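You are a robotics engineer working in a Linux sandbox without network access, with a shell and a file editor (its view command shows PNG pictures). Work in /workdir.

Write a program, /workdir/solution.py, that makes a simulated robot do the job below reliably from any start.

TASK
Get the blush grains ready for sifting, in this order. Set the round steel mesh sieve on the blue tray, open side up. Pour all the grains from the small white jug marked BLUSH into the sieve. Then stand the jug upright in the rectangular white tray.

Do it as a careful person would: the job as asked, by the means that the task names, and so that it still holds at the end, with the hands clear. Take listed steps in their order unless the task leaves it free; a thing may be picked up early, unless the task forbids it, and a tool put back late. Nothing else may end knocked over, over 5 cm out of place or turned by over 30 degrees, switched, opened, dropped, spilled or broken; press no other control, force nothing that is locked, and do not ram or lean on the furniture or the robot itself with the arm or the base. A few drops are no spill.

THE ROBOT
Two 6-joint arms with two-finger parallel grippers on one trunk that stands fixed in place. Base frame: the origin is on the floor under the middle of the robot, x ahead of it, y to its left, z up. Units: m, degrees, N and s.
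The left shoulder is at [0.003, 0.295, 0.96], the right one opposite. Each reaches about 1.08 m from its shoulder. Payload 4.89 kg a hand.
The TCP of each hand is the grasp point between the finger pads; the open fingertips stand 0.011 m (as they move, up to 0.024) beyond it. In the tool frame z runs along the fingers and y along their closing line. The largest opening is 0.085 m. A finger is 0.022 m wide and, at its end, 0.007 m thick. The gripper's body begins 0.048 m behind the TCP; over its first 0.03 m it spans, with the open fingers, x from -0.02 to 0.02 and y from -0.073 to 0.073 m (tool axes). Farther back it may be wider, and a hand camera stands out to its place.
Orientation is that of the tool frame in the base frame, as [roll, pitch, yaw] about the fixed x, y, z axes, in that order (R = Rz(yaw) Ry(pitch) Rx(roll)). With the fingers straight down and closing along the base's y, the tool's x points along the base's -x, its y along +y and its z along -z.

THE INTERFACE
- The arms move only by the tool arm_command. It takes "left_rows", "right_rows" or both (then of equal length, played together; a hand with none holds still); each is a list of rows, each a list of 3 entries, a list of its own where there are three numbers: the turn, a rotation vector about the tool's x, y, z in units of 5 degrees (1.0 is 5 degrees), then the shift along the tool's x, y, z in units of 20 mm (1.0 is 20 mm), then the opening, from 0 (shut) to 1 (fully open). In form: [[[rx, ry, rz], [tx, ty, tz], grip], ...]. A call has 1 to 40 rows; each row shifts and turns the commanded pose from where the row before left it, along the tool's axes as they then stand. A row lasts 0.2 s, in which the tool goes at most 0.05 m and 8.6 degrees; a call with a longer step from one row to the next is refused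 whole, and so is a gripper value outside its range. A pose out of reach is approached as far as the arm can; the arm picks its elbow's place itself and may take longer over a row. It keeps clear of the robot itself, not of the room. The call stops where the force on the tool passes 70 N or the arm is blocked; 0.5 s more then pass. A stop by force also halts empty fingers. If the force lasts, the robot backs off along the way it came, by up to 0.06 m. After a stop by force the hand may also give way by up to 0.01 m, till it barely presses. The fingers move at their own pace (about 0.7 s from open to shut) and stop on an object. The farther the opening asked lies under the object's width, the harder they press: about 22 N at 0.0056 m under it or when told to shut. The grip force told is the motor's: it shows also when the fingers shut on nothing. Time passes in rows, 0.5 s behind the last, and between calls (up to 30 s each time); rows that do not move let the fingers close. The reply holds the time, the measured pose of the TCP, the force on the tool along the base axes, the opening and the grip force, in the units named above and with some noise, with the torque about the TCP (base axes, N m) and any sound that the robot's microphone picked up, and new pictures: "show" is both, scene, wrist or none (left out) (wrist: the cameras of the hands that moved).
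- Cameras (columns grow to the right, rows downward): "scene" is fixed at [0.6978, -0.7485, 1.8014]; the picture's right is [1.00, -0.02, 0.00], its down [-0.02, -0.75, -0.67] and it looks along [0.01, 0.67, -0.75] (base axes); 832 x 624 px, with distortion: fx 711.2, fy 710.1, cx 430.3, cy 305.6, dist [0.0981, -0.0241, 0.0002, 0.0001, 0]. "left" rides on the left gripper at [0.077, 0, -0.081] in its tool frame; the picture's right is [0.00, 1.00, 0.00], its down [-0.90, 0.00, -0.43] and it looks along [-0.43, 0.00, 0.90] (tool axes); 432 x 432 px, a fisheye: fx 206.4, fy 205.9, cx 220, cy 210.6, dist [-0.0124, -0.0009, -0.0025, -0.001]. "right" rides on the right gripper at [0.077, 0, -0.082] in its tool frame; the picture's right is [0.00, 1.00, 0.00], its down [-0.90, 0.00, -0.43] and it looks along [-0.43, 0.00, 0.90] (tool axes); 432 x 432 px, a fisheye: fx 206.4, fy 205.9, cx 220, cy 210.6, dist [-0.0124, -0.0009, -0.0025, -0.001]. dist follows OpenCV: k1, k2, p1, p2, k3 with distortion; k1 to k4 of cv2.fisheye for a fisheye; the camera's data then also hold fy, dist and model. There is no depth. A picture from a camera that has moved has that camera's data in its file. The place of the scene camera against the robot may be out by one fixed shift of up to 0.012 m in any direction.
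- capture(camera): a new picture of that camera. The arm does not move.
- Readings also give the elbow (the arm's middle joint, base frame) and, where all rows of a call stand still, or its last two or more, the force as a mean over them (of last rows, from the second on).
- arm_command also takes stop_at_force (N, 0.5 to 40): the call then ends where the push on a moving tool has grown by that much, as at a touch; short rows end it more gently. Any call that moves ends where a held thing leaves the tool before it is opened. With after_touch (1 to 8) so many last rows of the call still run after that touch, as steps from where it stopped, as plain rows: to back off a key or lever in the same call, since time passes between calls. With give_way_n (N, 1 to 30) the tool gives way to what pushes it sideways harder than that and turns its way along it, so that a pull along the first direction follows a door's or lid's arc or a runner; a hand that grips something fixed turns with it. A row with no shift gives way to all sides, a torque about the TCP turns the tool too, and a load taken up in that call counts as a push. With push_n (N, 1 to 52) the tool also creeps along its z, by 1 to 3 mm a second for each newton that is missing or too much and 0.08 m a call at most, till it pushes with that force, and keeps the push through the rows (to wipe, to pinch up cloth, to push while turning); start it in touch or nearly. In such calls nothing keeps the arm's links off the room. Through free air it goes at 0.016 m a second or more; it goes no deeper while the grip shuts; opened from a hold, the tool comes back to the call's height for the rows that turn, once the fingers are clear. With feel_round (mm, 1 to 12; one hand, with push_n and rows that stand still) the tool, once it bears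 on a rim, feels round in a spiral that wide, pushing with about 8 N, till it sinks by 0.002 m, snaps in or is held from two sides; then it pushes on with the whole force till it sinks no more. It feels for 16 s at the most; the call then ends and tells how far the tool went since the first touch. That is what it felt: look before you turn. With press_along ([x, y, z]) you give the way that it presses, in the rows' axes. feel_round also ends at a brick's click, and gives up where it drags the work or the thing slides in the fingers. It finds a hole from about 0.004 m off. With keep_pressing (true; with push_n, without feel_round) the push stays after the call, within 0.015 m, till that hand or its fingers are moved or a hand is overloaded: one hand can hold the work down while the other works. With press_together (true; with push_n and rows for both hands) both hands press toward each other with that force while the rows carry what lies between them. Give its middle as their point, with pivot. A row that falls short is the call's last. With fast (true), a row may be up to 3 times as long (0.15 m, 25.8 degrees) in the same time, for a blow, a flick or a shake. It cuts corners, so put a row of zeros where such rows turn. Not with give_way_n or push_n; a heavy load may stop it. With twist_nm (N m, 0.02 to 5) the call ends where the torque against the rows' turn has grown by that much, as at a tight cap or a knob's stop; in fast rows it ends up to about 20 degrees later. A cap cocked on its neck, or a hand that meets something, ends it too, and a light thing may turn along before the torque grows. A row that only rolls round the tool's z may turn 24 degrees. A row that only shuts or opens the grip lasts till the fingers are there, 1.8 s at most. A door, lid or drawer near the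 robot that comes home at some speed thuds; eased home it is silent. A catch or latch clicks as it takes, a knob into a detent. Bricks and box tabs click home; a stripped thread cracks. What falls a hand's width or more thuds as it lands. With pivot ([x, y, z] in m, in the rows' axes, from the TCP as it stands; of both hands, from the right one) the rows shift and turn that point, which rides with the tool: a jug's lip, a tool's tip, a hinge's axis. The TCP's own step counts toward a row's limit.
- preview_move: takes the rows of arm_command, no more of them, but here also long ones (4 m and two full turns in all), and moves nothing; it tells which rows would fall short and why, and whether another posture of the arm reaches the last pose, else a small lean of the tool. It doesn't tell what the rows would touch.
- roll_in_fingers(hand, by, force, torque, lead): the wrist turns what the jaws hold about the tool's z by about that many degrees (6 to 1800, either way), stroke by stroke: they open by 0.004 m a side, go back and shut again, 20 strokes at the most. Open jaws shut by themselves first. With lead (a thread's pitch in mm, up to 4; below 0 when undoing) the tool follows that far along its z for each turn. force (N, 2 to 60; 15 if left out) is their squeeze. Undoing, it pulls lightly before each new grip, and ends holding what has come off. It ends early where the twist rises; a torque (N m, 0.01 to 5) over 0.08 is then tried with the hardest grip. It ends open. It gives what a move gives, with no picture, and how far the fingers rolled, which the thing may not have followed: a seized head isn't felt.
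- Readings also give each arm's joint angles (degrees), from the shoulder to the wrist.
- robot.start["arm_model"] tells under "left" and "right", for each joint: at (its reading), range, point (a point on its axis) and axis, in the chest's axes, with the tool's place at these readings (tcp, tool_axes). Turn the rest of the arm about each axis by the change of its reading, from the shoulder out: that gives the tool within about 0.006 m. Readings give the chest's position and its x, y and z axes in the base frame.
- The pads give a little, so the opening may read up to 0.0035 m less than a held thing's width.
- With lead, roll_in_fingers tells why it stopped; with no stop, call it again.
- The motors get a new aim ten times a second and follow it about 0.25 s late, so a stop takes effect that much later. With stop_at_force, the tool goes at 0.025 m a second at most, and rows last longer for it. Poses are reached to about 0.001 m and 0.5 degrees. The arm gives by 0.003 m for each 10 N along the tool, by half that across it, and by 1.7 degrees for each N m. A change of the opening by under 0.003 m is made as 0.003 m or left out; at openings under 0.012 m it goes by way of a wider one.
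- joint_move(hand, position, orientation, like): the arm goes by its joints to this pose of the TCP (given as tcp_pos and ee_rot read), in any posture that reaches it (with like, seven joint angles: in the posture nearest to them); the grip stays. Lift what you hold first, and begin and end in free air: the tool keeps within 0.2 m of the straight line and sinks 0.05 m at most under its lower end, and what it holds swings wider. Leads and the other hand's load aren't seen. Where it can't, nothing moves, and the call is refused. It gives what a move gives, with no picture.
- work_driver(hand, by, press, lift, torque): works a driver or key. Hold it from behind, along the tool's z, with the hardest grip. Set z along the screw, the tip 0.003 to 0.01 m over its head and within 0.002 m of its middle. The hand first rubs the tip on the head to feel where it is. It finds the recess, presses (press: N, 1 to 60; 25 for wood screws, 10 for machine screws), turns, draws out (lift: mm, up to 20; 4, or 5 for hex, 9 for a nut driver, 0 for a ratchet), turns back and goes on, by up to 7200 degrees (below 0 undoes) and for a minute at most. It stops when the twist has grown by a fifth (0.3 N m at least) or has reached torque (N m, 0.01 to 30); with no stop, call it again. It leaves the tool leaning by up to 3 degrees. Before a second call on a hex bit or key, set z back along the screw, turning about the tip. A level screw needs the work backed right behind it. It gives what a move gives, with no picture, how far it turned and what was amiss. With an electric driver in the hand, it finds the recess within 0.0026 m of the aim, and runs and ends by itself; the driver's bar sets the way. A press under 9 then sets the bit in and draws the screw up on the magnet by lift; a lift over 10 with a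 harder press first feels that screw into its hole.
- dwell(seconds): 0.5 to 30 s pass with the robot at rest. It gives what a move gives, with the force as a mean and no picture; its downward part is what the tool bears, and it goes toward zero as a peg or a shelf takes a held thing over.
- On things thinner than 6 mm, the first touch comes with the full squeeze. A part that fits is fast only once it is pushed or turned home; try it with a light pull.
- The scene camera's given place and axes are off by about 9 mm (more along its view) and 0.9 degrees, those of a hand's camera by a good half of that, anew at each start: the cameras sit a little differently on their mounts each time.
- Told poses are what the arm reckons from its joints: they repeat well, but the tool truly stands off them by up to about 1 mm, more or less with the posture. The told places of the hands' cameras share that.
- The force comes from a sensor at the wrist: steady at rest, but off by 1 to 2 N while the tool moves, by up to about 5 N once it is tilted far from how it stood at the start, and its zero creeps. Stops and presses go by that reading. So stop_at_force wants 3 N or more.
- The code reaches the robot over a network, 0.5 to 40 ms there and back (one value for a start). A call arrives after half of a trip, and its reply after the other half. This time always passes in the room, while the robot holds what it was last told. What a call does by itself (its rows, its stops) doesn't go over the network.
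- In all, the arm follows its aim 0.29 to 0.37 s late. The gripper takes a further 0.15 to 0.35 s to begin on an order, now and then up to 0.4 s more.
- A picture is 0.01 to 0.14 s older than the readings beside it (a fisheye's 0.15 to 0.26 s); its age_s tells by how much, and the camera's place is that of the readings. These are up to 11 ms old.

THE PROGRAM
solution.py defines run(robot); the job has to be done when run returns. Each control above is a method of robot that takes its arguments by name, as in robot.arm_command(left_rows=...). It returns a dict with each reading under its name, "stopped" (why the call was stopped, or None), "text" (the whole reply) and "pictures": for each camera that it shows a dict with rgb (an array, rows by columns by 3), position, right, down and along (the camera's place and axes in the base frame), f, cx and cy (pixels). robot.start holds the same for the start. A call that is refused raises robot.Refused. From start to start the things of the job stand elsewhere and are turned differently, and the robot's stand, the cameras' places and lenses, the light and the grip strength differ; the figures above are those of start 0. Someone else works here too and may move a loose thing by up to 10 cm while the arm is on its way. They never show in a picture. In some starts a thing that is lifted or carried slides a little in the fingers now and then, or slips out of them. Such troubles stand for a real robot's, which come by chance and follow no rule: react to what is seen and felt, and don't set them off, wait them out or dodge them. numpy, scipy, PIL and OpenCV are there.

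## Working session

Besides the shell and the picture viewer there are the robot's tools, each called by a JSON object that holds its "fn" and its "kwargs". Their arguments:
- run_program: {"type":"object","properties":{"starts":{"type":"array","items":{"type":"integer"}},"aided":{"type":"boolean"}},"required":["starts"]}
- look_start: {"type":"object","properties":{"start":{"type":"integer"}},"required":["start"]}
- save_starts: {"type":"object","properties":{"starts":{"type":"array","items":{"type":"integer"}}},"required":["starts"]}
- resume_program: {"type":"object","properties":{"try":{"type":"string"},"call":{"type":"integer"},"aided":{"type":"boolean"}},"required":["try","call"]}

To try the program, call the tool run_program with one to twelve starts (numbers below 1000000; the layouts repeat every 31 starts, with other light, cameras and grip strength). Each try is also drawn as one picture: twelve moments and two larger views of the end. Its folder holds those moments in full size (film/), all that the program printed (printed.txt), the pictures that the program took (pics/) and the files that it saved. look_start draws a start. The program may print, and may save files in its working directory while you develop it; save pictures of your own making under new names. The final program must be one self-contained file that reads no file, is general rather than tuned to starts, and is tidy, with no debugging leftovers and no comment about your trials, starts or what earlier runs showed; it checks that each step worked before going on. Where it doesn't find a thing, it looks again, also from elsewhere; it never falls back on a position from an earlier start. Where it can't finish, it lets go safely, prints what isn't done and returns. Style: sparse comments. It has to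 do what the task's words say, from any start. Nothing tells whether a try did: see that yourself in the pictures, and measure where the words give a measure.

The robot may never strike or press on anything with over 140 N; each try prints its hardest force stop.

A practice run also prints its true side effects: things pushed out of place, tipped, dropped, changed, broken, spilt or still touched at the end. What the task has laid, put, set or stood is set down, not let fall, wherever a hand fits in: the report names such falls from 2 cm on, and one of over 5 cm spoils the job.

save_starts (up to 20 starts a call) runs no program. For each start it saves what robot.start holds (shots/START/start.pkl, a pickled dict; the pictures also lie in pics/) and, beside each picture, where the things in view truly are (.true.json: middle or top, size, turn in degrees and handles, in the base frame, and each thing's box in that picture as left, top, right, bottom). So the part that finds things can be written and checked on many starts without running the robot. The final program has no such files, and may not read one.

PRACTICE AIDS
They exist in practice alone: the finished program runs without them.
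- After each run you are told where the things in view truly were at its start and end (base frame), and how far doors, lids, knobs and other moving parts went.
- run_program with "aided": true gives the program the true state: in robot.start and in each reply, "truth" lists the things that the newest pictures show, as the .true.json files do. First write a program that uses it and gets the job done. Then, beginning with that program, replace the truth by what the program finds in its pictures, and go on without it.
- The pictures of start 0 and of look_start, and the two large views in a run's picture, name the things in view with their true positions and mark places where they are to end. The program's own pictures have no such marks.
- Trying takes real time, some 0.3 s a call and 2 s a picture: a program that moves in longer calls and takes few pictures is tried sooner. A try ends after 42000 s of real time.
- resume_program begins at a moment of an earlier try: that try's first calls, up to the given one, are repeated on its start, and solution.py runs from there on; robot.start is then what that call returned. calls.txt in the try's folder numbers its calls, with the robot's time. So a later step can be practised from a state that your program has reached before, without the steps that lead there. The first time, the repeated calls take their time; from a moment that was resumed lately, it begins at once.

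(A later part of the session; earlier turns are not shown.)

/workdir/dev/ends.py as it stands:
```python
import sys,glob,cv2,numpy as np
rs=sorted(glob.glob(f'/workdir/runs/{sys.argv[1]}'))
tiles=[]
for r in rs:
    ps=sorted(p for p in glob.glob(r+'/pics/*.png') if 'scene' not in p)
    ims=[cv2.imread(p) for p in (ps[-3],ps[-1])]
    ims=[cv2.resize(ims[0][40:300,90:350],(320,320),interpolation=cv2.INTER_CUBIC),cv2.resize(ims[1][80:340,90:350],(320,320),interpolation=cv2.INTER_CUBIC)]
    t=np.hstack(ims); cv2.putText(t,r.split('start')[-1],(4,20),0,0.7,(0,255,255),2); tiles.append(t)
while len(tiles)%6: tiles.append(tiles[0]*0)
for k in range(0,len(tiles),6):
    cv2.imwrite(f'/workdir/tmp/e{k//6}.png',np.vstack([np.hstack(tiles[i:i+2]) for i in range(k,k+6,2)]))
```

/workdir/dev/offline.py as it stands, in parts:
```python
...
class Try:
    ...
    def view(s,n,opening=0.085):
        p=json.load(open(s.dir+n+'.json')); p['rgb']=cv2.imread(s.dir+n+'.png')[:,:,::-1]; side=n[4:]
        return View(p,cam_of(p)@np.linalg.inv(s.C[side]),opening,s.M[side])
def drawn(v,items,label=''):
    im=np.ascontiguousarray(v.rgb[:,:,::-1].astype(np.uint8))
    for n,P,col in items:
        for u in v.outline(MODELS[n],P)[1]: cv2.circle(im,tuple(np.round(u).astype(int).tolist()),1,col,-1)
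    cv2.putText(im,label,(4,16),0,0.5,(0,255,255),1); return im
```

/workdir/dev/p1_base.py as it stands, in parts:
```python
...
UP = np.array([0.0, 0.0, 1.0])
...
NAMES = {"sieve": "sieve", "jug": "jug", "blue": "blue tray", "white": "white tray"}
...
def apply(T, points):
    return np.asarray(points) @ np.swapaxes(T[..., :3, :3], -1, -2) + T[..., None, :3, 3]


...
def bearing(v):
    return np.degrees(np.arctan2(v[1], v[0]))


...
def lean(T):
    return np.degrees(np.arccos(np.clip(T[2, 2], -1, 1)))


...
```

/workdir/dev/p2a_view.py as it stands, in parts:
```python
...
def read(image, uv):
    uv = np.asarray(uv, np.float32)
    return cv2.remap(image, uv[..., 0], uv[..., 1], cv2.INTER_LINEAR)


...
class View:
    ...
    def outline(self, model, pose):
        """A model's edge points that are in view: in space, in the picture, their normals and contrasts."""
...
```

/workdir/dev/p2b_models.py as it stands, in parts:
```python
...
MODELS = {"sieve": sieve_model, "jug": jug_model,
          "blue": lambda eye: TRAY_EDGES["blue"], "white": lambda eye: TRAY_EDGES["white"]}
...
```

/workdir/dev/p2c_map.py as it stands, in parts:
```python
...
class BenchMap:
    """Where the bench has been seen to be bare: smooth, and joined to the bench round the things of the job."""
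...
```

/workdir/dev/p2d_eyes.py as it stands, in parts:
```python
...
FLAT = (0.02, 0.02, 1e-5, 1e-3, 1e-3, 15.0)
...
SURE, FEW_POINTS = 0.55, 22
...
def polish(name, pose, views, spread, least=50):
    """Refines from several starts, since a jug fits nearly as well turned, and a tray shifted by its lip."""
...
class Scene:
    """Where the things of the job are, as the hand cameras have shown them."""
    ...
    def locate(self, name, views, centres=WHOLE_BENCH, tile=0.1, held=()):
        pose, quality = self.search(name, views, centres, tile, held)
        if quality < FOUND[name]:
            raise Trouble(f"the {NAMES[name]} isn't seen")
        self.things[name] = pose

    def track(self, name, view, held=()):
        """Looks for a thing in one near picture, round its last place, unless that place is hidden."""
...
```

```bash
cd /workdir && ls runs/027_start1040/pics | grep png | tr '\n' ' '; cut -c1-200 runs/027_start1040/calls.txt | sed -n 28,170p; ls dev tmp | head -100; cat dev/build.sh
```

```text
000_left.png 000_right.png 000_scene.png 004_left.png 006_left.png 009_left.png 013_right.png 016_right.png 019_right.png 022_right.png 027_right.png 029_right.png 032_right.png 039_right.png 044_left.png 049_left.png 056_left.png 058_left.png 061_left.png 065_right.png 067_right.png 070_right.png 074_left.png 079_left.png 081_left.png 084_left.png 090_left.png 095_left.png 098_left.png 100_left.png 104_right.png 106_right.png 109_right.png 113_left.png 117_left.png 123_left.png 125_left.png 127_left.png 131_right.png 133_right.png 135_right.png 139_left.png 143_left.png 145_left.png 148_left.png 154_left.png 159_left.png 161_left.png 163_left.png 167_right.png 169_right.png 171_right.png 175_left.png 179_left.png 181_left.png 185_left.png 190_left.png 194_left.png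 200_left.png 203_left.png 28 83.1 s arm_command
29 85.0 s arm_command
30 85.0 s capture
31 90.8 s arm_command
32 96.7 s arm_command
33 96.7 s capture
34 98.2 s arm_command
35 101.3 s arm_command
36 103.0 s arm_command
37 103.1 s capture
38 105.4 s arm_command
39 107.5 s dwell
40 109.3 s arm_command
41 115.2 s arm_command
42 115.3 s capture
43 118.1 s arm_command
44 118.1 s capture
45 124.5 s arm_command
46 124.5 s capture
47 130.9 s arm_command
48 135.4 s arm_command
49 135.5 s capture
50 138.3 s arm_command
51 138.3 s capture
52 144.7 s arm_command
53 144.8 s capture
54 161.6 s arm_command
55 166.0 s arm_command
56 166.0 s capture
57 167.6 s arm_command
58 170.7 s arm_command
59 173.1 s arm_command
60 173.1 s capture
61 175.0 s arm_command
62 175.0 s capture
63 181.2 s arm_command
64 181.3 s capture
65 182.8 s arm_command
66 185.4 s arm_command
67 186.4 s dwell
68 188.1 s arm_command
69 190.0 s arm_command
70 190.0 s capture
71 197.1 s arm_command
72 199.0 s arm_command
73 204.7 s arm_command
74 204.8 s capture
75 207.6 s arm_command
76 207.6 s capture
77 214.1 s arm_command
78 214.1 s capture
79 220.5 s arm_command
80 225.0 s arm_command
81 225.1 s capture
82 227.9 s arm_command
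83 227.9 s capture
84 234.4 s arm_command
85 234.4 s capture
86 245.7 s arm_command
87 252.8 s arm_command
88 252.8 s capture
89 254.2 s arm_command
90 257.3 s arm_command
91 259.0 s arm_command
92 259.0 s capture
93 261.9 s arm_command
94 263.9 s dwell
95 265.2 s arm_command
96 272.1 s arm_command
97 272.1 s capture
98 274.9 s arm_command
99 275.0 s capture
100 281.4 s arm_command
101 281.4 s capture
102 287.8 s arm_command
103 292.3 s arm_command
104 292.4 s capture
105 295.2 s arm_command
106 295.2 s capture
107 301.6 s arm_command
108 301.6 s capture
109 318.6 s arm_command
110 322.5 s arm_command
111 322.6 s capture
112 324.1 s arm_command
113 327.2 s arm_command
114 329.5 s arm_command
115 329.5 s capture
116 331.4 s arm_command
117 331.4 s capture
118 339.9 s arm_command
119 339.9 s capture
120 341.5 s arm_command
121 344.0 s arm_command
122 345.0 s dwell
123 346.7 s arm_command
124 348.6 s arm_command
125 348.6 s capture
126 351.0 s arm_command
127 352.9 s arm_command
128 358.8 s arm_command
129 358.8 s capture
130 361.6 s arm_command
131 361.6 s capture
132 368.0 s arm_command
133 368.1 s capture
134 374.5 s arm_command
135 379.0 s arm_command
136 379.0 s capture
137 381.8 s arm_command
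138 381.9 s capture
139 388.3 s arm_command
140 388.3 s capture
141 407.1 s arm_command
142 414.0 s arm_command
143 414.1 s capture
144 415.5 s arm_command
145 418.6 s arm_command
146 420.3 s arm_command
147 420.3 s capture
148 423.4 s arm_command
149 423.4 s capture
150 429.5 s arm_command
151 435.4 s arm_command
152 435.4 s capture
153 436.9 s arm_command
154 444.6 s arm_command
155 447.1 s dwell
156 451.6 s arm_command
157 451.6 s capture
158 456.9 s arm_command
159 461.8 s arm_command
160 461.8 s capture
161 464.8 s arm_command
162 467.1 s arm_command
163 468.1 s dwell
164 469.6 s arm_command
165 471.4 s arm_command
166 471.5 s capture
167 482.9 s arm_command
168 482.9 s capture
169 488.4 s arm_command
dev:
ba.py
build.sh
core0.py
digest.py
dims.py
ends.py
explore1.py
explore2.py
explore3.py
explore4.py
fingers.py
fingers2.py
kin.py
logs.py
offline.py
p1_base.py
p2a_view.py
p2b_models.py
p2c_map.py
p2d_eyes.py
p3_plan.py
p4_body.py
p5_job.py
p6_debug.py
surv.py
test_lying.py
test_plan.py
truthfit.py
util.py
vis.py

tmp:
a.png
e0.png
e1.png
m0.png
m1.png
m2.png
m3.png
maps.pkl
mk_scenes.py
mounts.pkl
mounts2.pkl
mounts3.pkl
mountsf.pkl
o1.txt
o2.txt
s87.pkl
scenes.pkl
seg0.npy
seg1.npy
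seg2.npy
seg3.npy
sol_dbg.py
t1.py
t10.py
t11.py
t12.py
t13.py
t14.py
t15.py
t16.py
t17.py
t2.py
t3.py
t4.py
t5.py
t6.py
t7.py
t8.py
t9.py
#!/bin/bash
cd /workdir/dev
cat p1_base.py p2a_view.py p2b_models.py p2c_map.py p2d_eyes.py p3_plan.py p4_body.py p5_job.py > ../solution.py
[ "$1" = debug ] && cat p6_debug.py >> ../solution.py
cd .. && python3 -c "import solution" && rm -f trace.txt && wc -l solution.py
```

```bash
cd /workdir && python3 - <<'E'
import cv2,numpy as np
ps=['027_start1039/pics/076_left','027_start1039/pics/080_left','027_start1039/pics/086_left',
    '027_start1040/pics/049_left','027_start1040/pics/074_left','027_start1040/pics/113_left',
    '027_start1040/pics/139_left','027_start1040/pics/175_left','027_start1040/pics/203_left']
ims=[]
for p in ps:
    im=cv2.imread('runs/'+p+'.png'); cv2.putText(im,p[9:13]+' '+p[-8:-5],(4,18),0,0.6,(0,255,255),2); ims.append(im)
cv2.imwrite('tmp/a.png',np.vstack([np.hstack(ims[i:i+3]) for i in (0,3,6)]))
E
python3 dev/ends.py '027*'; cat dev/offline.py | head -70; grep -l "left arm stopped.*held thing" runs/*/printed.txt
```

```text
import sys,json,cv2,pickle,glob,time,numpy as np
sys.path.insert(0,'/workdir')
from solution import *
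def cam_of(p): return frame(Rotation.from_matrix(np.array([p[k] for k in ('right','down','along')]).T).as_matrix(),p['position'])
class Try:
    def __init__(s,run):
        s.dir=f'/workdir/runs/{run}/pics/'; s.start=pickle.load(open(f'/workdir/shots/{run.split("start")[1]}/start.pkl','rb')); s.C={}; s.M={}
        for side in SIDES:
            T=frame(Rotation.from_euler('xyz',s.start[side+'_ee_rot'],degrees=True).as_matrix(),s.start[side+'_tcp_pos'])
            s.C[side]=np.linalg.inv(T)@cam_of(json.load(open(s.dir+f'000_{side}.json'))); s.M[side]=np.eye(4)
            s.M[side]=find_mount(s.view(f'000_{side}',0.085))[0]
    def view(s,n,opening=0.085):
        p=json.load(open(s.dir+n+'.json')); p['rgb']=cv2.imread(s.dir+n+'.png')[:,:,::-1]; side=n[4:]
        return View(p,cam_of(p)@np.linalg.inv(s.C[side]),opening,s.M[side])
def drawn(v,items,label=''):
    im=np.ascontiguousarray(v.rgb[:,:,::-1].astype(np.uint8))
    for n,P,col in items:
        for u in v.outline(MODELS[n],P)[1]: cv2.circle(im,tuple(np.round(u).astype(int).tolist()),1,col,-1)
    cv2.putText(im,label,(4,16),0,0.5,(0,255,255),1); return im
runs/007_start10/printed.txt
runs/007_start17/printed.txt
runs/014_start82/printed.txt
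runs/014_start84/printed.txt
runs/015_start94/printed.txt
runs/016_start108/printed.txt
runs/017_start117/printed.txt
runs/021_start119/printed.txt
runs/022_start1001/printed.txt
runs/026_start1026/printed.txt
runs/027_start1039/printed.txt
runs/027_start1040/printed.txt
```

View /workdir/tmp/a.png

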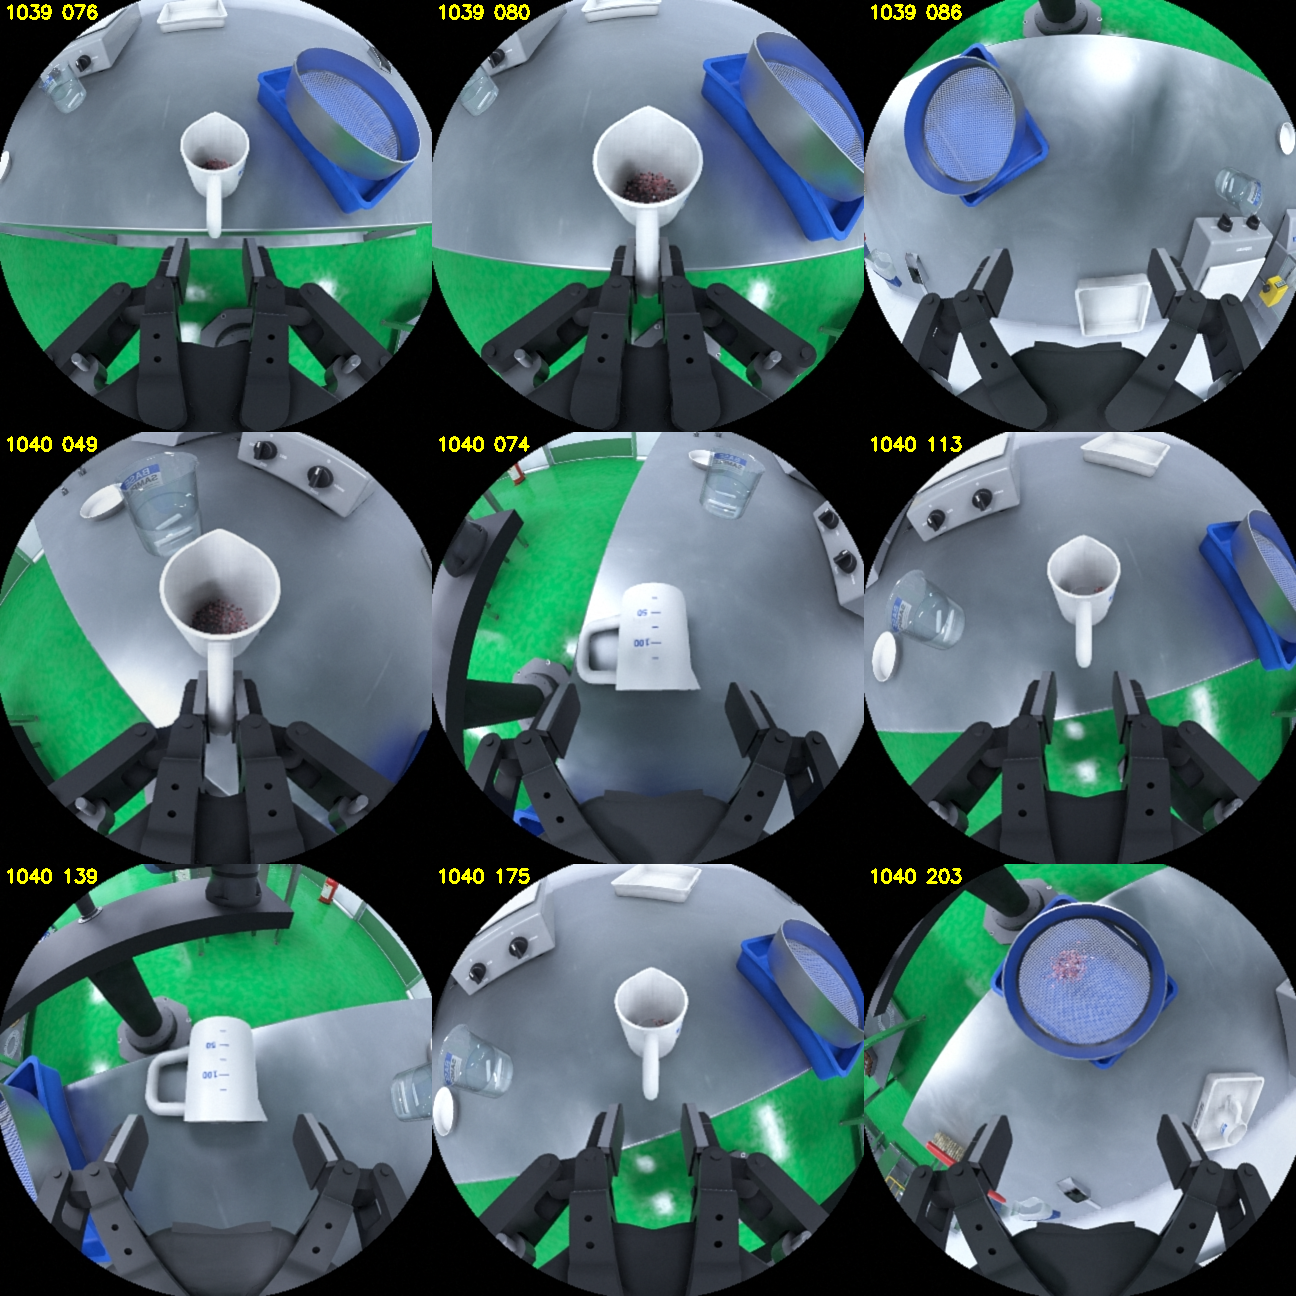

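View /workdir/tmp/e0.png

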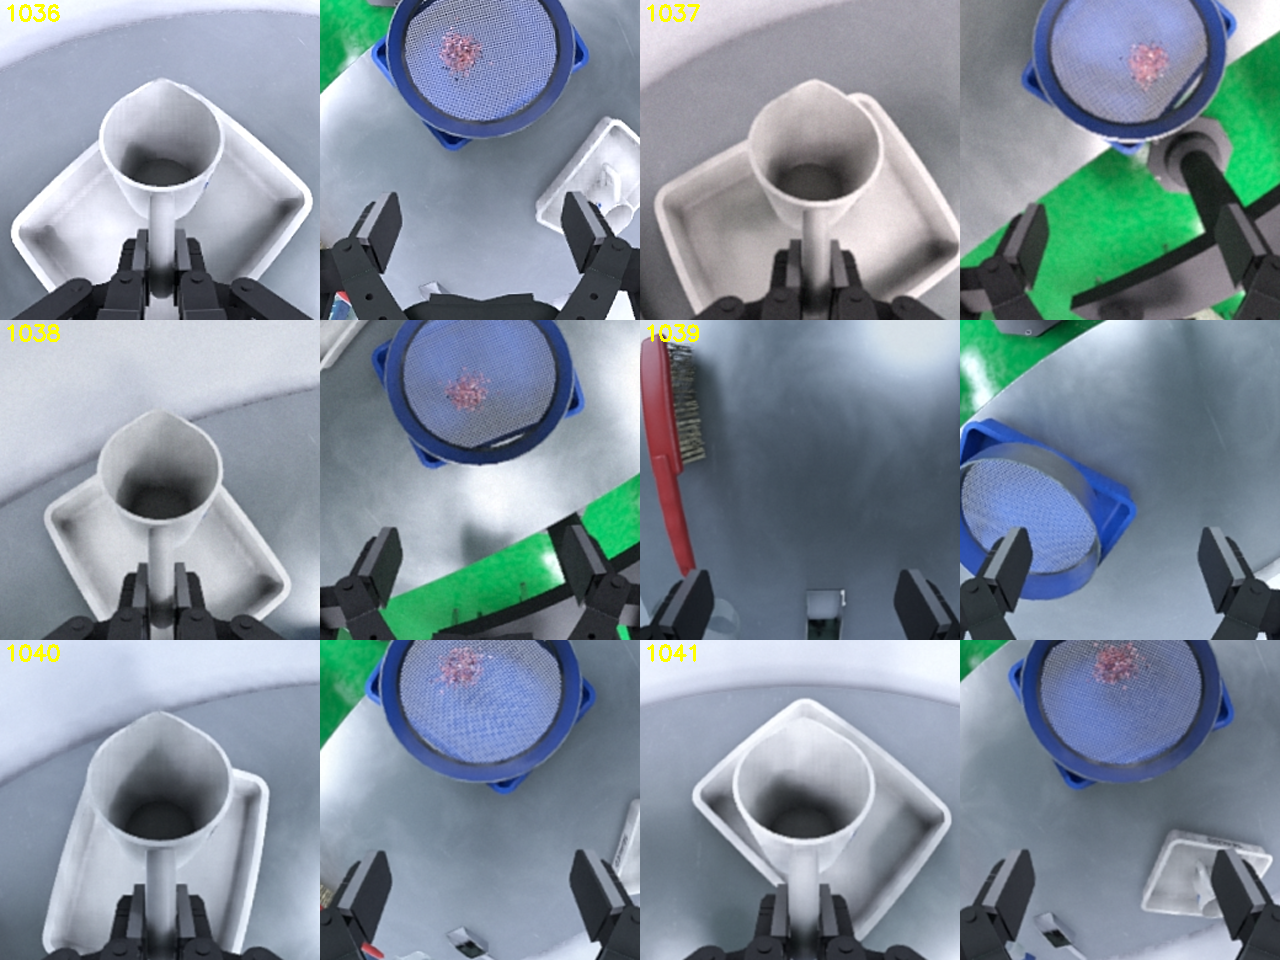

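View /workdir/tmp/e1.png

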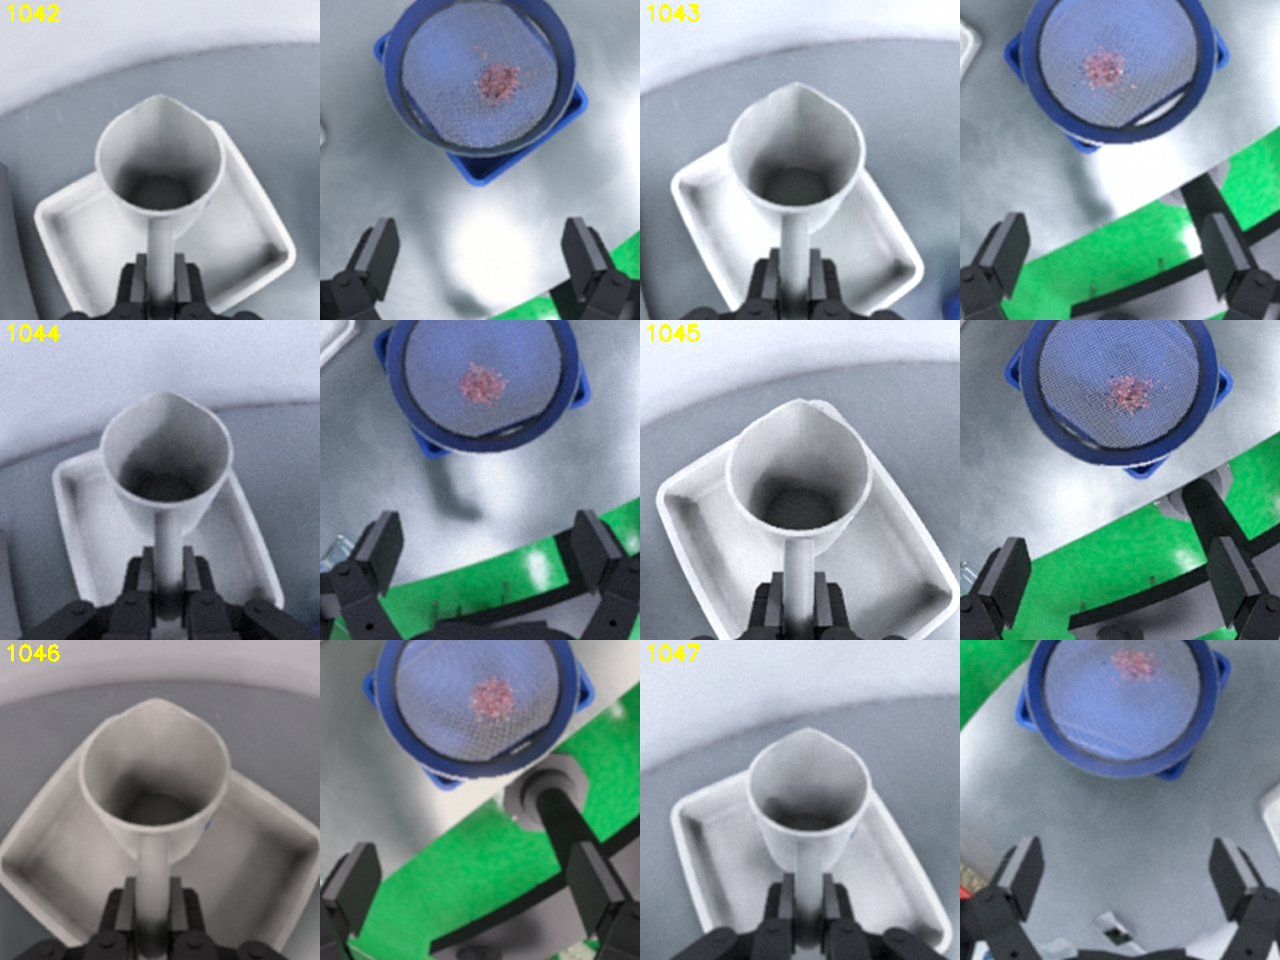

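{"fn": "save_starts", "kwargs": {"starts": [1039,1040,1041]}}

```text
shots/1039: start.pkl, pics/000_scene.true.json, pics/000_right.true.json, pics/000_left.true.json
shots/1040: start.pkl, pics/000_scene.true.json, pics/000_right.true.json, pics/000_left.true.json
shots/1041: start.pkl, pics/000_scene.true.json, pics/000_right.true.json, pics/000_left.true.json
```

```bash
cd /workdir && for f in $(grep -l "left arm stopped.*held thing" runs/*/printed.txt); do echo "== $f"; grep -E "held thing|^Done|Not done" $f | cut -c1-150 | head -6; done; cat dev/test_plan.py | head -60; cat tmp/mk_scenes.py; cat dev/p6_debug.py
```

```text
== runs/007_start10/printed.txt
Trouble('the left arm stopped: stopped in row 10 (left hand): the held thing left the tool; the commanded pose is now the measured one') after jug shu
== runs/007_start17/printed.txt
Trouble('the left arm stopped: stopped in row 7 (left hand): the held thing left the tool; the commanded pose is now the measured one') after jug lift
== runs/014_start82/printed.txt
Trouble: the left arm stopped in row 8 (left hand): the held thing left the tool; the commanded pose is now the measured one
Done.
== runs/014_start84/printed.txt
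Trouble: the left arm stopped in row 8 (left hand): the held thing left the tool; the commanded pose is now the measured one
Done.
== runs/015_start94/printed.txt
Trouble: the right arm stopped in row 8 (right hand): the held thing left the tool; the commanded pose is now the measured one
Trouble: the left arm stopped in row 5 (left hand): the held thing left the tool; the commanded pose is now the measured one
Done.
== runs/016_start108/printed.txt
Trouble: the left arm stopped in row 8 (left hand): the held thing left the tool; the commanded pose is now the measured one
Trouble: the left arm stopped in row 8 (left hand): the held thing left the tool; the commanded pose is now the measured one
Not done: the jug isn't poured out; no grains were seen in the sieve; the jug doesn't stand in the white tray
== runs/017_start117/printed.txt
Trouble: the left arm stopped in row 8 (left hand): the held thing left the tool; the commanded pose is now the measured one
Done.
== runs/021_start119/printed.txt
Trouble: the left arm stopped in row 5 (left hand): the held thing left the tool; the commanded pose is now the measured one
Trouble: the left arm stopped in row 4 (left hand): the held thing left the tool; the commanded pose is now the measured one
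Trouble: the left arm stopped in row 5 (left hand): the held thing left the tool; the commanded pose is now the measured one
Not done: the jug isn't poured out; no grains were seen in the sieve; the jug doesn't stand in the white tray
== runs/022_start1001/printed.txt
Trouble: the left arm stopped in row 11 (left hand): the held thing left the tool; the commanded pose is now the measured one
Done.
== runs/026_start1026/printed.txt
Trouble: the right arm stopped in row 3 (right hand): the held thing left the tool; the commanded pose is now the measured one
Trouble: the left arm stopped in row 1 (left hand): the held thing left the tool; the commanded pose is now the measured one
Trouble: the left arm stopped in row 3 (left hand): the held thing left the tool; the commanded pose is now the measured one
Done.
== runs/027_start1039/printed.txt
Trouble: the right arm stopped in row 7 (right hand): the held thing left the tool; the commanded pose is now the measured one
Trouble: the left arm stopped in row 11 (left hand): the held thing left the tool; the commanded pose is now the measured one
Not done: the jug isn't poured out; no grains were seen in the sieve; the jug doesn't stand in the white tray
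== runs/027_start1040/printed.txt
Trouble: the left arm stopped in row 9 (left hand): the held thing left the tool; the commanded pose is now the measured one
Trouble: the left arm stopped in row 11 (left hand): the held thing left the tool; the commanded pose is now the measured one
Done.
exec(open('/workdir/dev/surv.py').read())
def things_of(t): return {n:true_pose(t,n) for n in TRUE}
class Fake:
    def __init__(s,t,front): s.t,s.front=t,front
    def clutter(s,xy):
        d=outline_distance(xy-[0.965,0.5],(0.15,0.1),0.01)
        if 'beaker' in s.t: d=np.minimum(d,np.linalg.norm(xy-s.t['beaker']['centre'][:2],axis=-1)-0.045)
        return d
maps=pickle.load(open('/workdir/tmp/maps.pkl','rb'))
def map_of(s,t):
    if s in maps:
        m=BenchMap.__new__(BenchMap); m.distance,m.front,_=maps[s]; return m
    return Fake(t,0.519)
def without(th,n): return {k:v for k,v in th.items() if k!=n}
def seats(th): return [upright(*(th['blue'][:3,3]+0.05*UP),bearing(th['sieve'][:3,0])+a) for a in (0,30,-30,60,-60)]
if len(sys.argv)>1:
  for s in eval(sys.argv[1]):
    d,t=load(s); th=things_of(t); t0=time.time(); m=map_of(s,t)
    P={a:Planner(Kinematics(d,a)) for a in SIDES}
    room=Room(0.88,without(th,'sieve'),m); st=seats(th)
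    h=P['right'].first_hold(WALL,th['sieve'],P['right'].wall_holds(th['sieve'],st[0]),room,st)
    msg=f"{s} sieve {h is not None} {time.time()-t0:.1f}s"; t0=time.time()
    th['sieve']=st[0]; room=Room(0.88,without(th,'jug'),m); L=P['left']
    tilts=L.handle_tilts(room,True); msg+=f" tilts {tilts} {time.time()-t0:.1f}s"; t0=time.time()
    h=L.handle_grip(th['jug'],tilts,room)
    if h is None and tilts:
        st=L.bench_stands(th['jug'][:3,3],tilts,room); b=L.first_hold(BODY,th['jug'],body_holds(th['jug']),room,st)
        msg+=f" RELOCATE {len(st)} {b is not None}"
        if b is not None:
            path,stand=L.route(BODY,moved(th['jug']@b,BODY.lift*UP),b,room,st); msg+=f" by {np.round(apart(stand,th['jug']),2)}"; th['jug']=stand
            h=L.handle_grip(th['jug'],tilts,room)
    if h is not None:
        tilt=np.degrees(np.arccos(-h[2,2])); hold=handle_hold(tilt); G=moved(th['jug']@h,HANDLE.lift*UP)
        r=L.pour(G,hold,room); msg+=f" tilt {tilt:.0f}"
        if r is None: msg+=' NOPOUR'
        else:
            path,ang,tip=r; J=tip[-1]@np.linalg.inv(hold); lip=apply(J,LIP)[0]-th['sieve'][:3,3]
            msg+=f" first {ang[0]} az {wrap(bearing(J[:3,1])-90):.0f} lip {lip.round(3)}"
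            k=np.searchsorted(ang,60); st=L.tray_stands(hold,room)
            r=L.route(HANDLE,tip[k],hold,room,st); r2=L.route(HANDLE,G,hold,room,st)
            msg+=f" stands {len(st)} route {r is not None} {r2 is not None}"
    print(msg,f'{time.time()-t0:.1f}s',flush=True)
exec(open('/workdir/dev/logs.py').read())
out={}
for r in sorted(glob.glob('/workdir/runs/01[2-4]_start*')):
    log=getlog(r.split('/')[-1]); views=[view_of(l) for l in log[:6]]
    things=dict(log[6]['things']); m=BenchMap(views,things)
    out[int(r.split('start')[1])]=(things,m.__dict__)
pickle.dump(out,open('/workdir/tmp/scenes.pkl','wb')); print(len(out))


import pickle, traceback, time as _time
_f = open("trace.txt", "w"); _log = []; _T = {}; _now = [0.0]
_TRUE = {'sieve': 'test sieve', 'jug': 'blush jug', 'blue': 'catch tray', 'white': 'tray'}
def _note(*a): print(f"[{_now[0]:.0f}]", *a, file=_f, flush=True)
def _err(n, P):
    t = _T.get(_TRUE[n])
    if P is None: return ""
    s = f"at {P[:3, 3].round(3).tolist()} lean {lean(P):.0f}"
    if t is None: return s
    c = apply(P, {"sieve": [0, 0, .025], "jug": [-.0195, 0, .04], "blue": [0, 0, .025], "white": [0, 0, .02]}[n])[0]
    e = (c - t["centre"]) * 1000
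    a = wrap(bearing(P[:3, 0]) - t["yaw"]); a = 0 if n == "sieve" else a if n == "jug" else wrap(2 * a) / 2
    return s + f" | err {e.round(0).tolist()} yaw {a:.0f} truelean {t['tilt']}" + (" BAD" if np.abs(e).max() > 9 else "")
def _wrap(owner, name, after=None, before=None):
    old = owner[name] if isinstance(owner, dict) else getattr(owner, name)
    def new(*a, **k):
        if before: before(*a, **k)
        r = old(*a, **k)
        if after: after(r, *a, **k)
        return r
    owner.__setitem__(name, new) if isinstance(owner, dict) else setattr(owner, name, new)
class _Spy:
    def __init__(s, r): s.r = r; s.start = r.start; s.Refused = r.Refused
    def __getattr__(s, n):
        def f(**k):
            r = getattr(s.r, n)(**k); _now[0] = r.get("t", _now[0])
            _T.update({t["name"]: t for t in r.get("truth") or []})
            if r.get("stopped"): _note("STOP", r["stopped"][:90])
            if n == "capture": s.pic = r["pictures"][k["camera"]]
            return r
        return f
def _looked(v, a):
    _log.append(dict(side=a.side, tag="", pic=a.robot.pic, state={k: x for k, x in a.state.items() if k not in ("pictures", "text", "truth")}, truth=dict(_T), mount=a.mount[0],
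                     things=dict(a.scene.things), hold=a.hold, grasp=a.grasp and tuple(a.grasp)))
_wrap(Arm, "look", _looked)
_wrap(Scene, "search", lambda r, s, n, views, *a: _note(f"  #{len(_log) - 1} search {n} x{len(views)} q {r[1]:.2f}", _err(n, r[0])))
_wrap(globals(), "fit_in_hand", lambda r, n, v, P: _note(f"  #{len(_log) - 1} in hand {n} q {r[1]:.2f} moved {np.round(apart(P, r[0]), 3).tolist()}", _err(n, r[0])))
_wrap(View, "grains", lambda r, *a: _note(f"  grains {r:.3f}"))
for _n in ("grip", "set_down", "pour", "let_go", "release"):
    _wrap(Hand, _n, before=lambda h, *a, _n=_n: _note("take" if _n == "grip" else _n, h.side, a[0].thing + str(a[0].lift) if _n == "grip" else "", "open", h.opening))
_wrap(Hand, "lower", lambda r, h, goal: _note("  lowered", r, ((h.pose[:3, 3] - goal[:3, 3]) * 1000).round(0).tolist(), "F", h.state[h.side + "_force"]))
_wrap(Job, "survey", before=lambda j: _note("SURVEY", f"cpu {_time.process_time():.0f}"))
_wrap(Trouble, "__init__", before=lambda t, m: _note("TROUBLE", m[:110]))
import os, json
_sab = {"n": 0, "mode": None}
_follow = Arm.follow
def _dropping(a, path, *x, **k):
    m = _sab["mode"]
    if m and getattr(a, "grasp", None) is {"jug": HANDLE, "sieve": WALL}[m[0]]:
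        _sab["n"] += 1
        if _sab["n"] - 1 == m[1]:
            _sab["mode"] = None
            if len(m) > 3:
                room = a.room(); jug = a.scene.things["jug"]; load = carried("jug", a.hold); way = None
                for spot in room.spots(jug[:3, 3], 0.06)[:60:2]:
                    for turn in (0, 20, -20, 40, -40, 60, -60, 90, -90, 120, -120):
                        goal = (frame(rot(UP, m[3] + turn) @ rot([0, 1, 0], 75) @ rot(UP, m[4]), spot + 0.045 * UP - 0.04 * heading(m[3] + turn)) if m[4] else frame(rot(UP, m[3] + turn) @ rot([0, 1, 0], -27), spot + 0.032 * UP)) @ a.hold
                        if way is None and a.plan.gaps(moved(goal, 0.01 * UP)[None], room, 0.03, load)[0] > 0.004:
                            way = a.plan.swing(a.pose, moved(goal, 0.1 * UP), room, 0.03, load, load[:, :3].mean(0), (0.3, 1))
                            if way is not None: way = np.vstack([way, line(way[-1], goal)])
                _follow(a, way, 0.02, 4); a.set_opening(0.04); a.wait(0.5); a.go(backed(a.pose, 0.08)); a.go(moved(a.pose, 0.05 * UP))
            else:
                _follow(a, path[:max(int(len(path) * m[2]), 2)], *x, **k)
            _note("DROP", m, a.pose[:3, 3].round(3).tolist())
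            a.set_opening(0.03); a.wait(0.5); a.set_opening(0.0)
            raise Trouble("dropped for a test")
    return _follow(a, path, *x, **k)
Arm.follow = _dropping
_run = run
def run(robot):
    if os.path.exists("/workdir/tmp/drops.json"):
        modes = json.load(open("/workdir/tmp/drops.json"))
        _sab["mode"] = modes[int(os.getcwd().split("start")[-1]) % len(modes)]
    try: _run(_Spy(robot))
    except Exception: _note(traceback.format_exc()); print("CRASH", traceback.format_exc()[-300:])
    _note("END", f"cpu {_time.process_time():.0f}")
    pickle.dump(_log, open("log.pkl", "wb"))
if os.path.exists("/workdir/tmp/seed.pkl"):
    _seed = pickle.load(open("/workdir/tmp/seed.pkl", "rb"))
    def _seeded(r, j, robot):
        j.scene.things.update(_seed["things"])
        if "hold" in _seed:
            j.scene.map = BenchMap.__new__(BenchMap); j.scene.map.__dict__.update(_seed["map"]); j.scene.front = j.scene.map.front
            h = j.hands[SIDES.index(_seed["side"])]; h.grasp, h.hold, h.aim, h.mount = globals()[_seed["grasp"]], _seed["hold"], 0.0, (_seed["mount"], 0.8)
            nxt = j.next_step; todo = [h.measure]
            j.next_step = lambda: todo.pop() if todo else nxt()
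    _wrap(Job, "__init__", _seeded)
_wrap(Hand, "release", before=lambda h: _note("  at", h.pose[:3, 3].round(3).tolist(), h.state[h.side + "_force"], {k: (t["centre"], t["tilt"]) for k, t in _T.items() if "sieve" in k or "jug" in k}))
```

```bash
cd /workdir && cat > tmp/t18.py <<'E'
exec(open('/workdir/dev/offline.py').read())
import traceback
T=Try('027_start1040')
def surv(names,sc):
    views=[T.view(n) for n in names]
    for n in NAMES: sc.locate(n,views)
    sc.map=BenchMap(views,sc.things); sc.front=sc.map.front
    print({n:(p[:3,3].round(3).tolist(),round(lean(p)),round(bearing(p[:3,0]))) for n,p in sc.things.items()},sc.front)
sc=Scene()
surv(['004_left','006_left','009_left','013_right','016_right','019_right'],sc)
surv(['056_left','058_left','061_left','065_right','067_right','070_right'],sc); print('mid',apply(sc.things['jug'],0.04*UP))
surv(['095_left','098_left','100_left','104_right','106_right','109_right'],sc)
v=T.view('090_left'); print(v.eye)
try: sc.track('jug',v); print(sc.things['jug'])
except Exception: traceback.print_exc()
P=sc.things['jug']; print(polish('jug',P,[v],FLAT,FEW_POINTS)[1],len(v.outline(MODELS['jug'],P)[0]))
a=drawn(v,[('jug',P,(0,0,255))])
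surv(['123_left','125_left','127_left','131_right','133_right','135_right'],sc); print('mid',apply(sc.things['jug'],0.04*UP))
surv(['159_left','161_left','163_left','167_right','169_right','171_right'],sc)
v=T.view('154_left'); P=sc.things['jug']; print(polish('jug',P,[v],FLAT,FEW_POINTS)[1],len(v.outline(MODELS['jug'],P)[0]))
cv2.imwrite('tmp/a.png',np.hstack([a,drawn(v,[('jug',P,(0,0,255))])]))
E
python3 tmp/t18.py
```

```text
{'sieve': ([0.698, -0.238, 0.88], 0, 0), 'jug': ([0.598, 0.357, 0.88], 0, 45), 'blue': ([0.6, -0.009, 0.88], 0, 12), 'white': ([1.018, 0.09, 0.88], 0, 142)} 0.519
{'sieve': ([0.601, -0.009, 0.93], 0, 0), 'jug': ([0.57, 0.285, 0.908], 87, 11), 'blue': ([0.6, -0.009, 0.88], 0, 12), 'white': ([1.019, 0.089, 0.88], 0, 142)} 0.516
mid [[0.57698636 0.2461289  0.90995824]]
{'sieve': ([0.601, -0.01, 0.93], 0, 0), 'jug': ([0.62, 0.286, 0.88], 0, -12), 'blue': ([0.6, -0.009, 0.88], 0, 12), 'white': ([1.019, 0.091, 0.88], 0, 142)} 0.516
[0.70032012 0.43195491 0.97343923]
0.38634449900817275 121
{'sieve': ([0.601, -0.009, 0.93], 0, 0), 'jug': ([0.507, 0.254, 0.909], 89, 75), 'blue': ([0.6, -0.008, 0.88], 0, 12), 'white': ([1.018, 0.09, 0.88], 0, 142)} 0.516
mid [[0.54582212 0.24267057 0.91024566]]
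{'sieve': ([0.601, -0.01, 0.93], 0, 1), 'jug': ([0.609, 0.255, 0.88], 0, -19), 'blue': ([0.6, -0.008, 0.88], 0, 12), 'white': ([1.018, 0.09, 0.88], 0, 142)} 0.516
0.418391346216568 94Traceback (most recent call last):
  File "/workdir/tmp/t18.py", line 14, in <module>
    try: sc.track('jug',v); print(sc.things['jug'])
         ~~~~~~~~^^^^^^^^^
  File "/workdir/solution.py", line 705, in track
    self.locate(name, [view], [np.array([x + a, y + b, 0]) for a in steps for b in steps], tile, held)
    ~~~~~~~~~~~^^^^^^^^^^^^^^^^^^^^^^^^^^^^^^^^^^^^^^^^^^^^^^^^^^^^^^^^^^^^^^^^^^^^^^^^^^^^^^^^^^^^^^^
  File "/workdir/solution.py", line 693, in locate
    pose, quality = self.search(name, views, centres, tile, held)
                    ~~~~~~~~~~~^^^^^^^^^^^^^^^^^^^^^^^^^^^^^^^^^^
  File "/workdir/solution.py", line 684, in search
    poses = (pose for pose in scan(views, MODELS[name], shapes, places, tile)
                              ~~~~^^^^^^^^^^^^^^^^^^^^^^^^^^^^^^^^^^^^^^^^^^^
  File "/workdir/solution.py", line 352, in scan
    points, _, normal, _ = (a[::3] for a in view.outline(model, moved(shape, centre)))
                                            ~~~~~~~~~~~~^^^^^^^^^^^^^^^^^^^^^^^^^^^^^
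  File "/workdir/solution.py", line 256, in outline
    keep = self.sees(points)
  File "/workdir/solution.py", line 246, in sees
    return read(self.open, self.project(points)[None])[0] > 0
           ~~~~^^^^^^^^^^^^^^^^^^^^^^^^^^^^^^^^^^^^^^^
  File "/workdir/solution.py", line 184, in read
    return cv2.remap(image, uv[..., 0], uv[..., 1], cv2.INTER_LINEAR)
           ~~~~~~~~~^^^^^^^^^^^^^^^^^^^^^^^^^^^^^^^^^^^^^^^^^^^^^^^^^
cv2.error: OpenCV(4.12.0) /io/opencv/modules/imgproc/src/imgwarp.cpp:1703: error: (-215:Assertion failed) !_map1.empty() in function 'remap'
```

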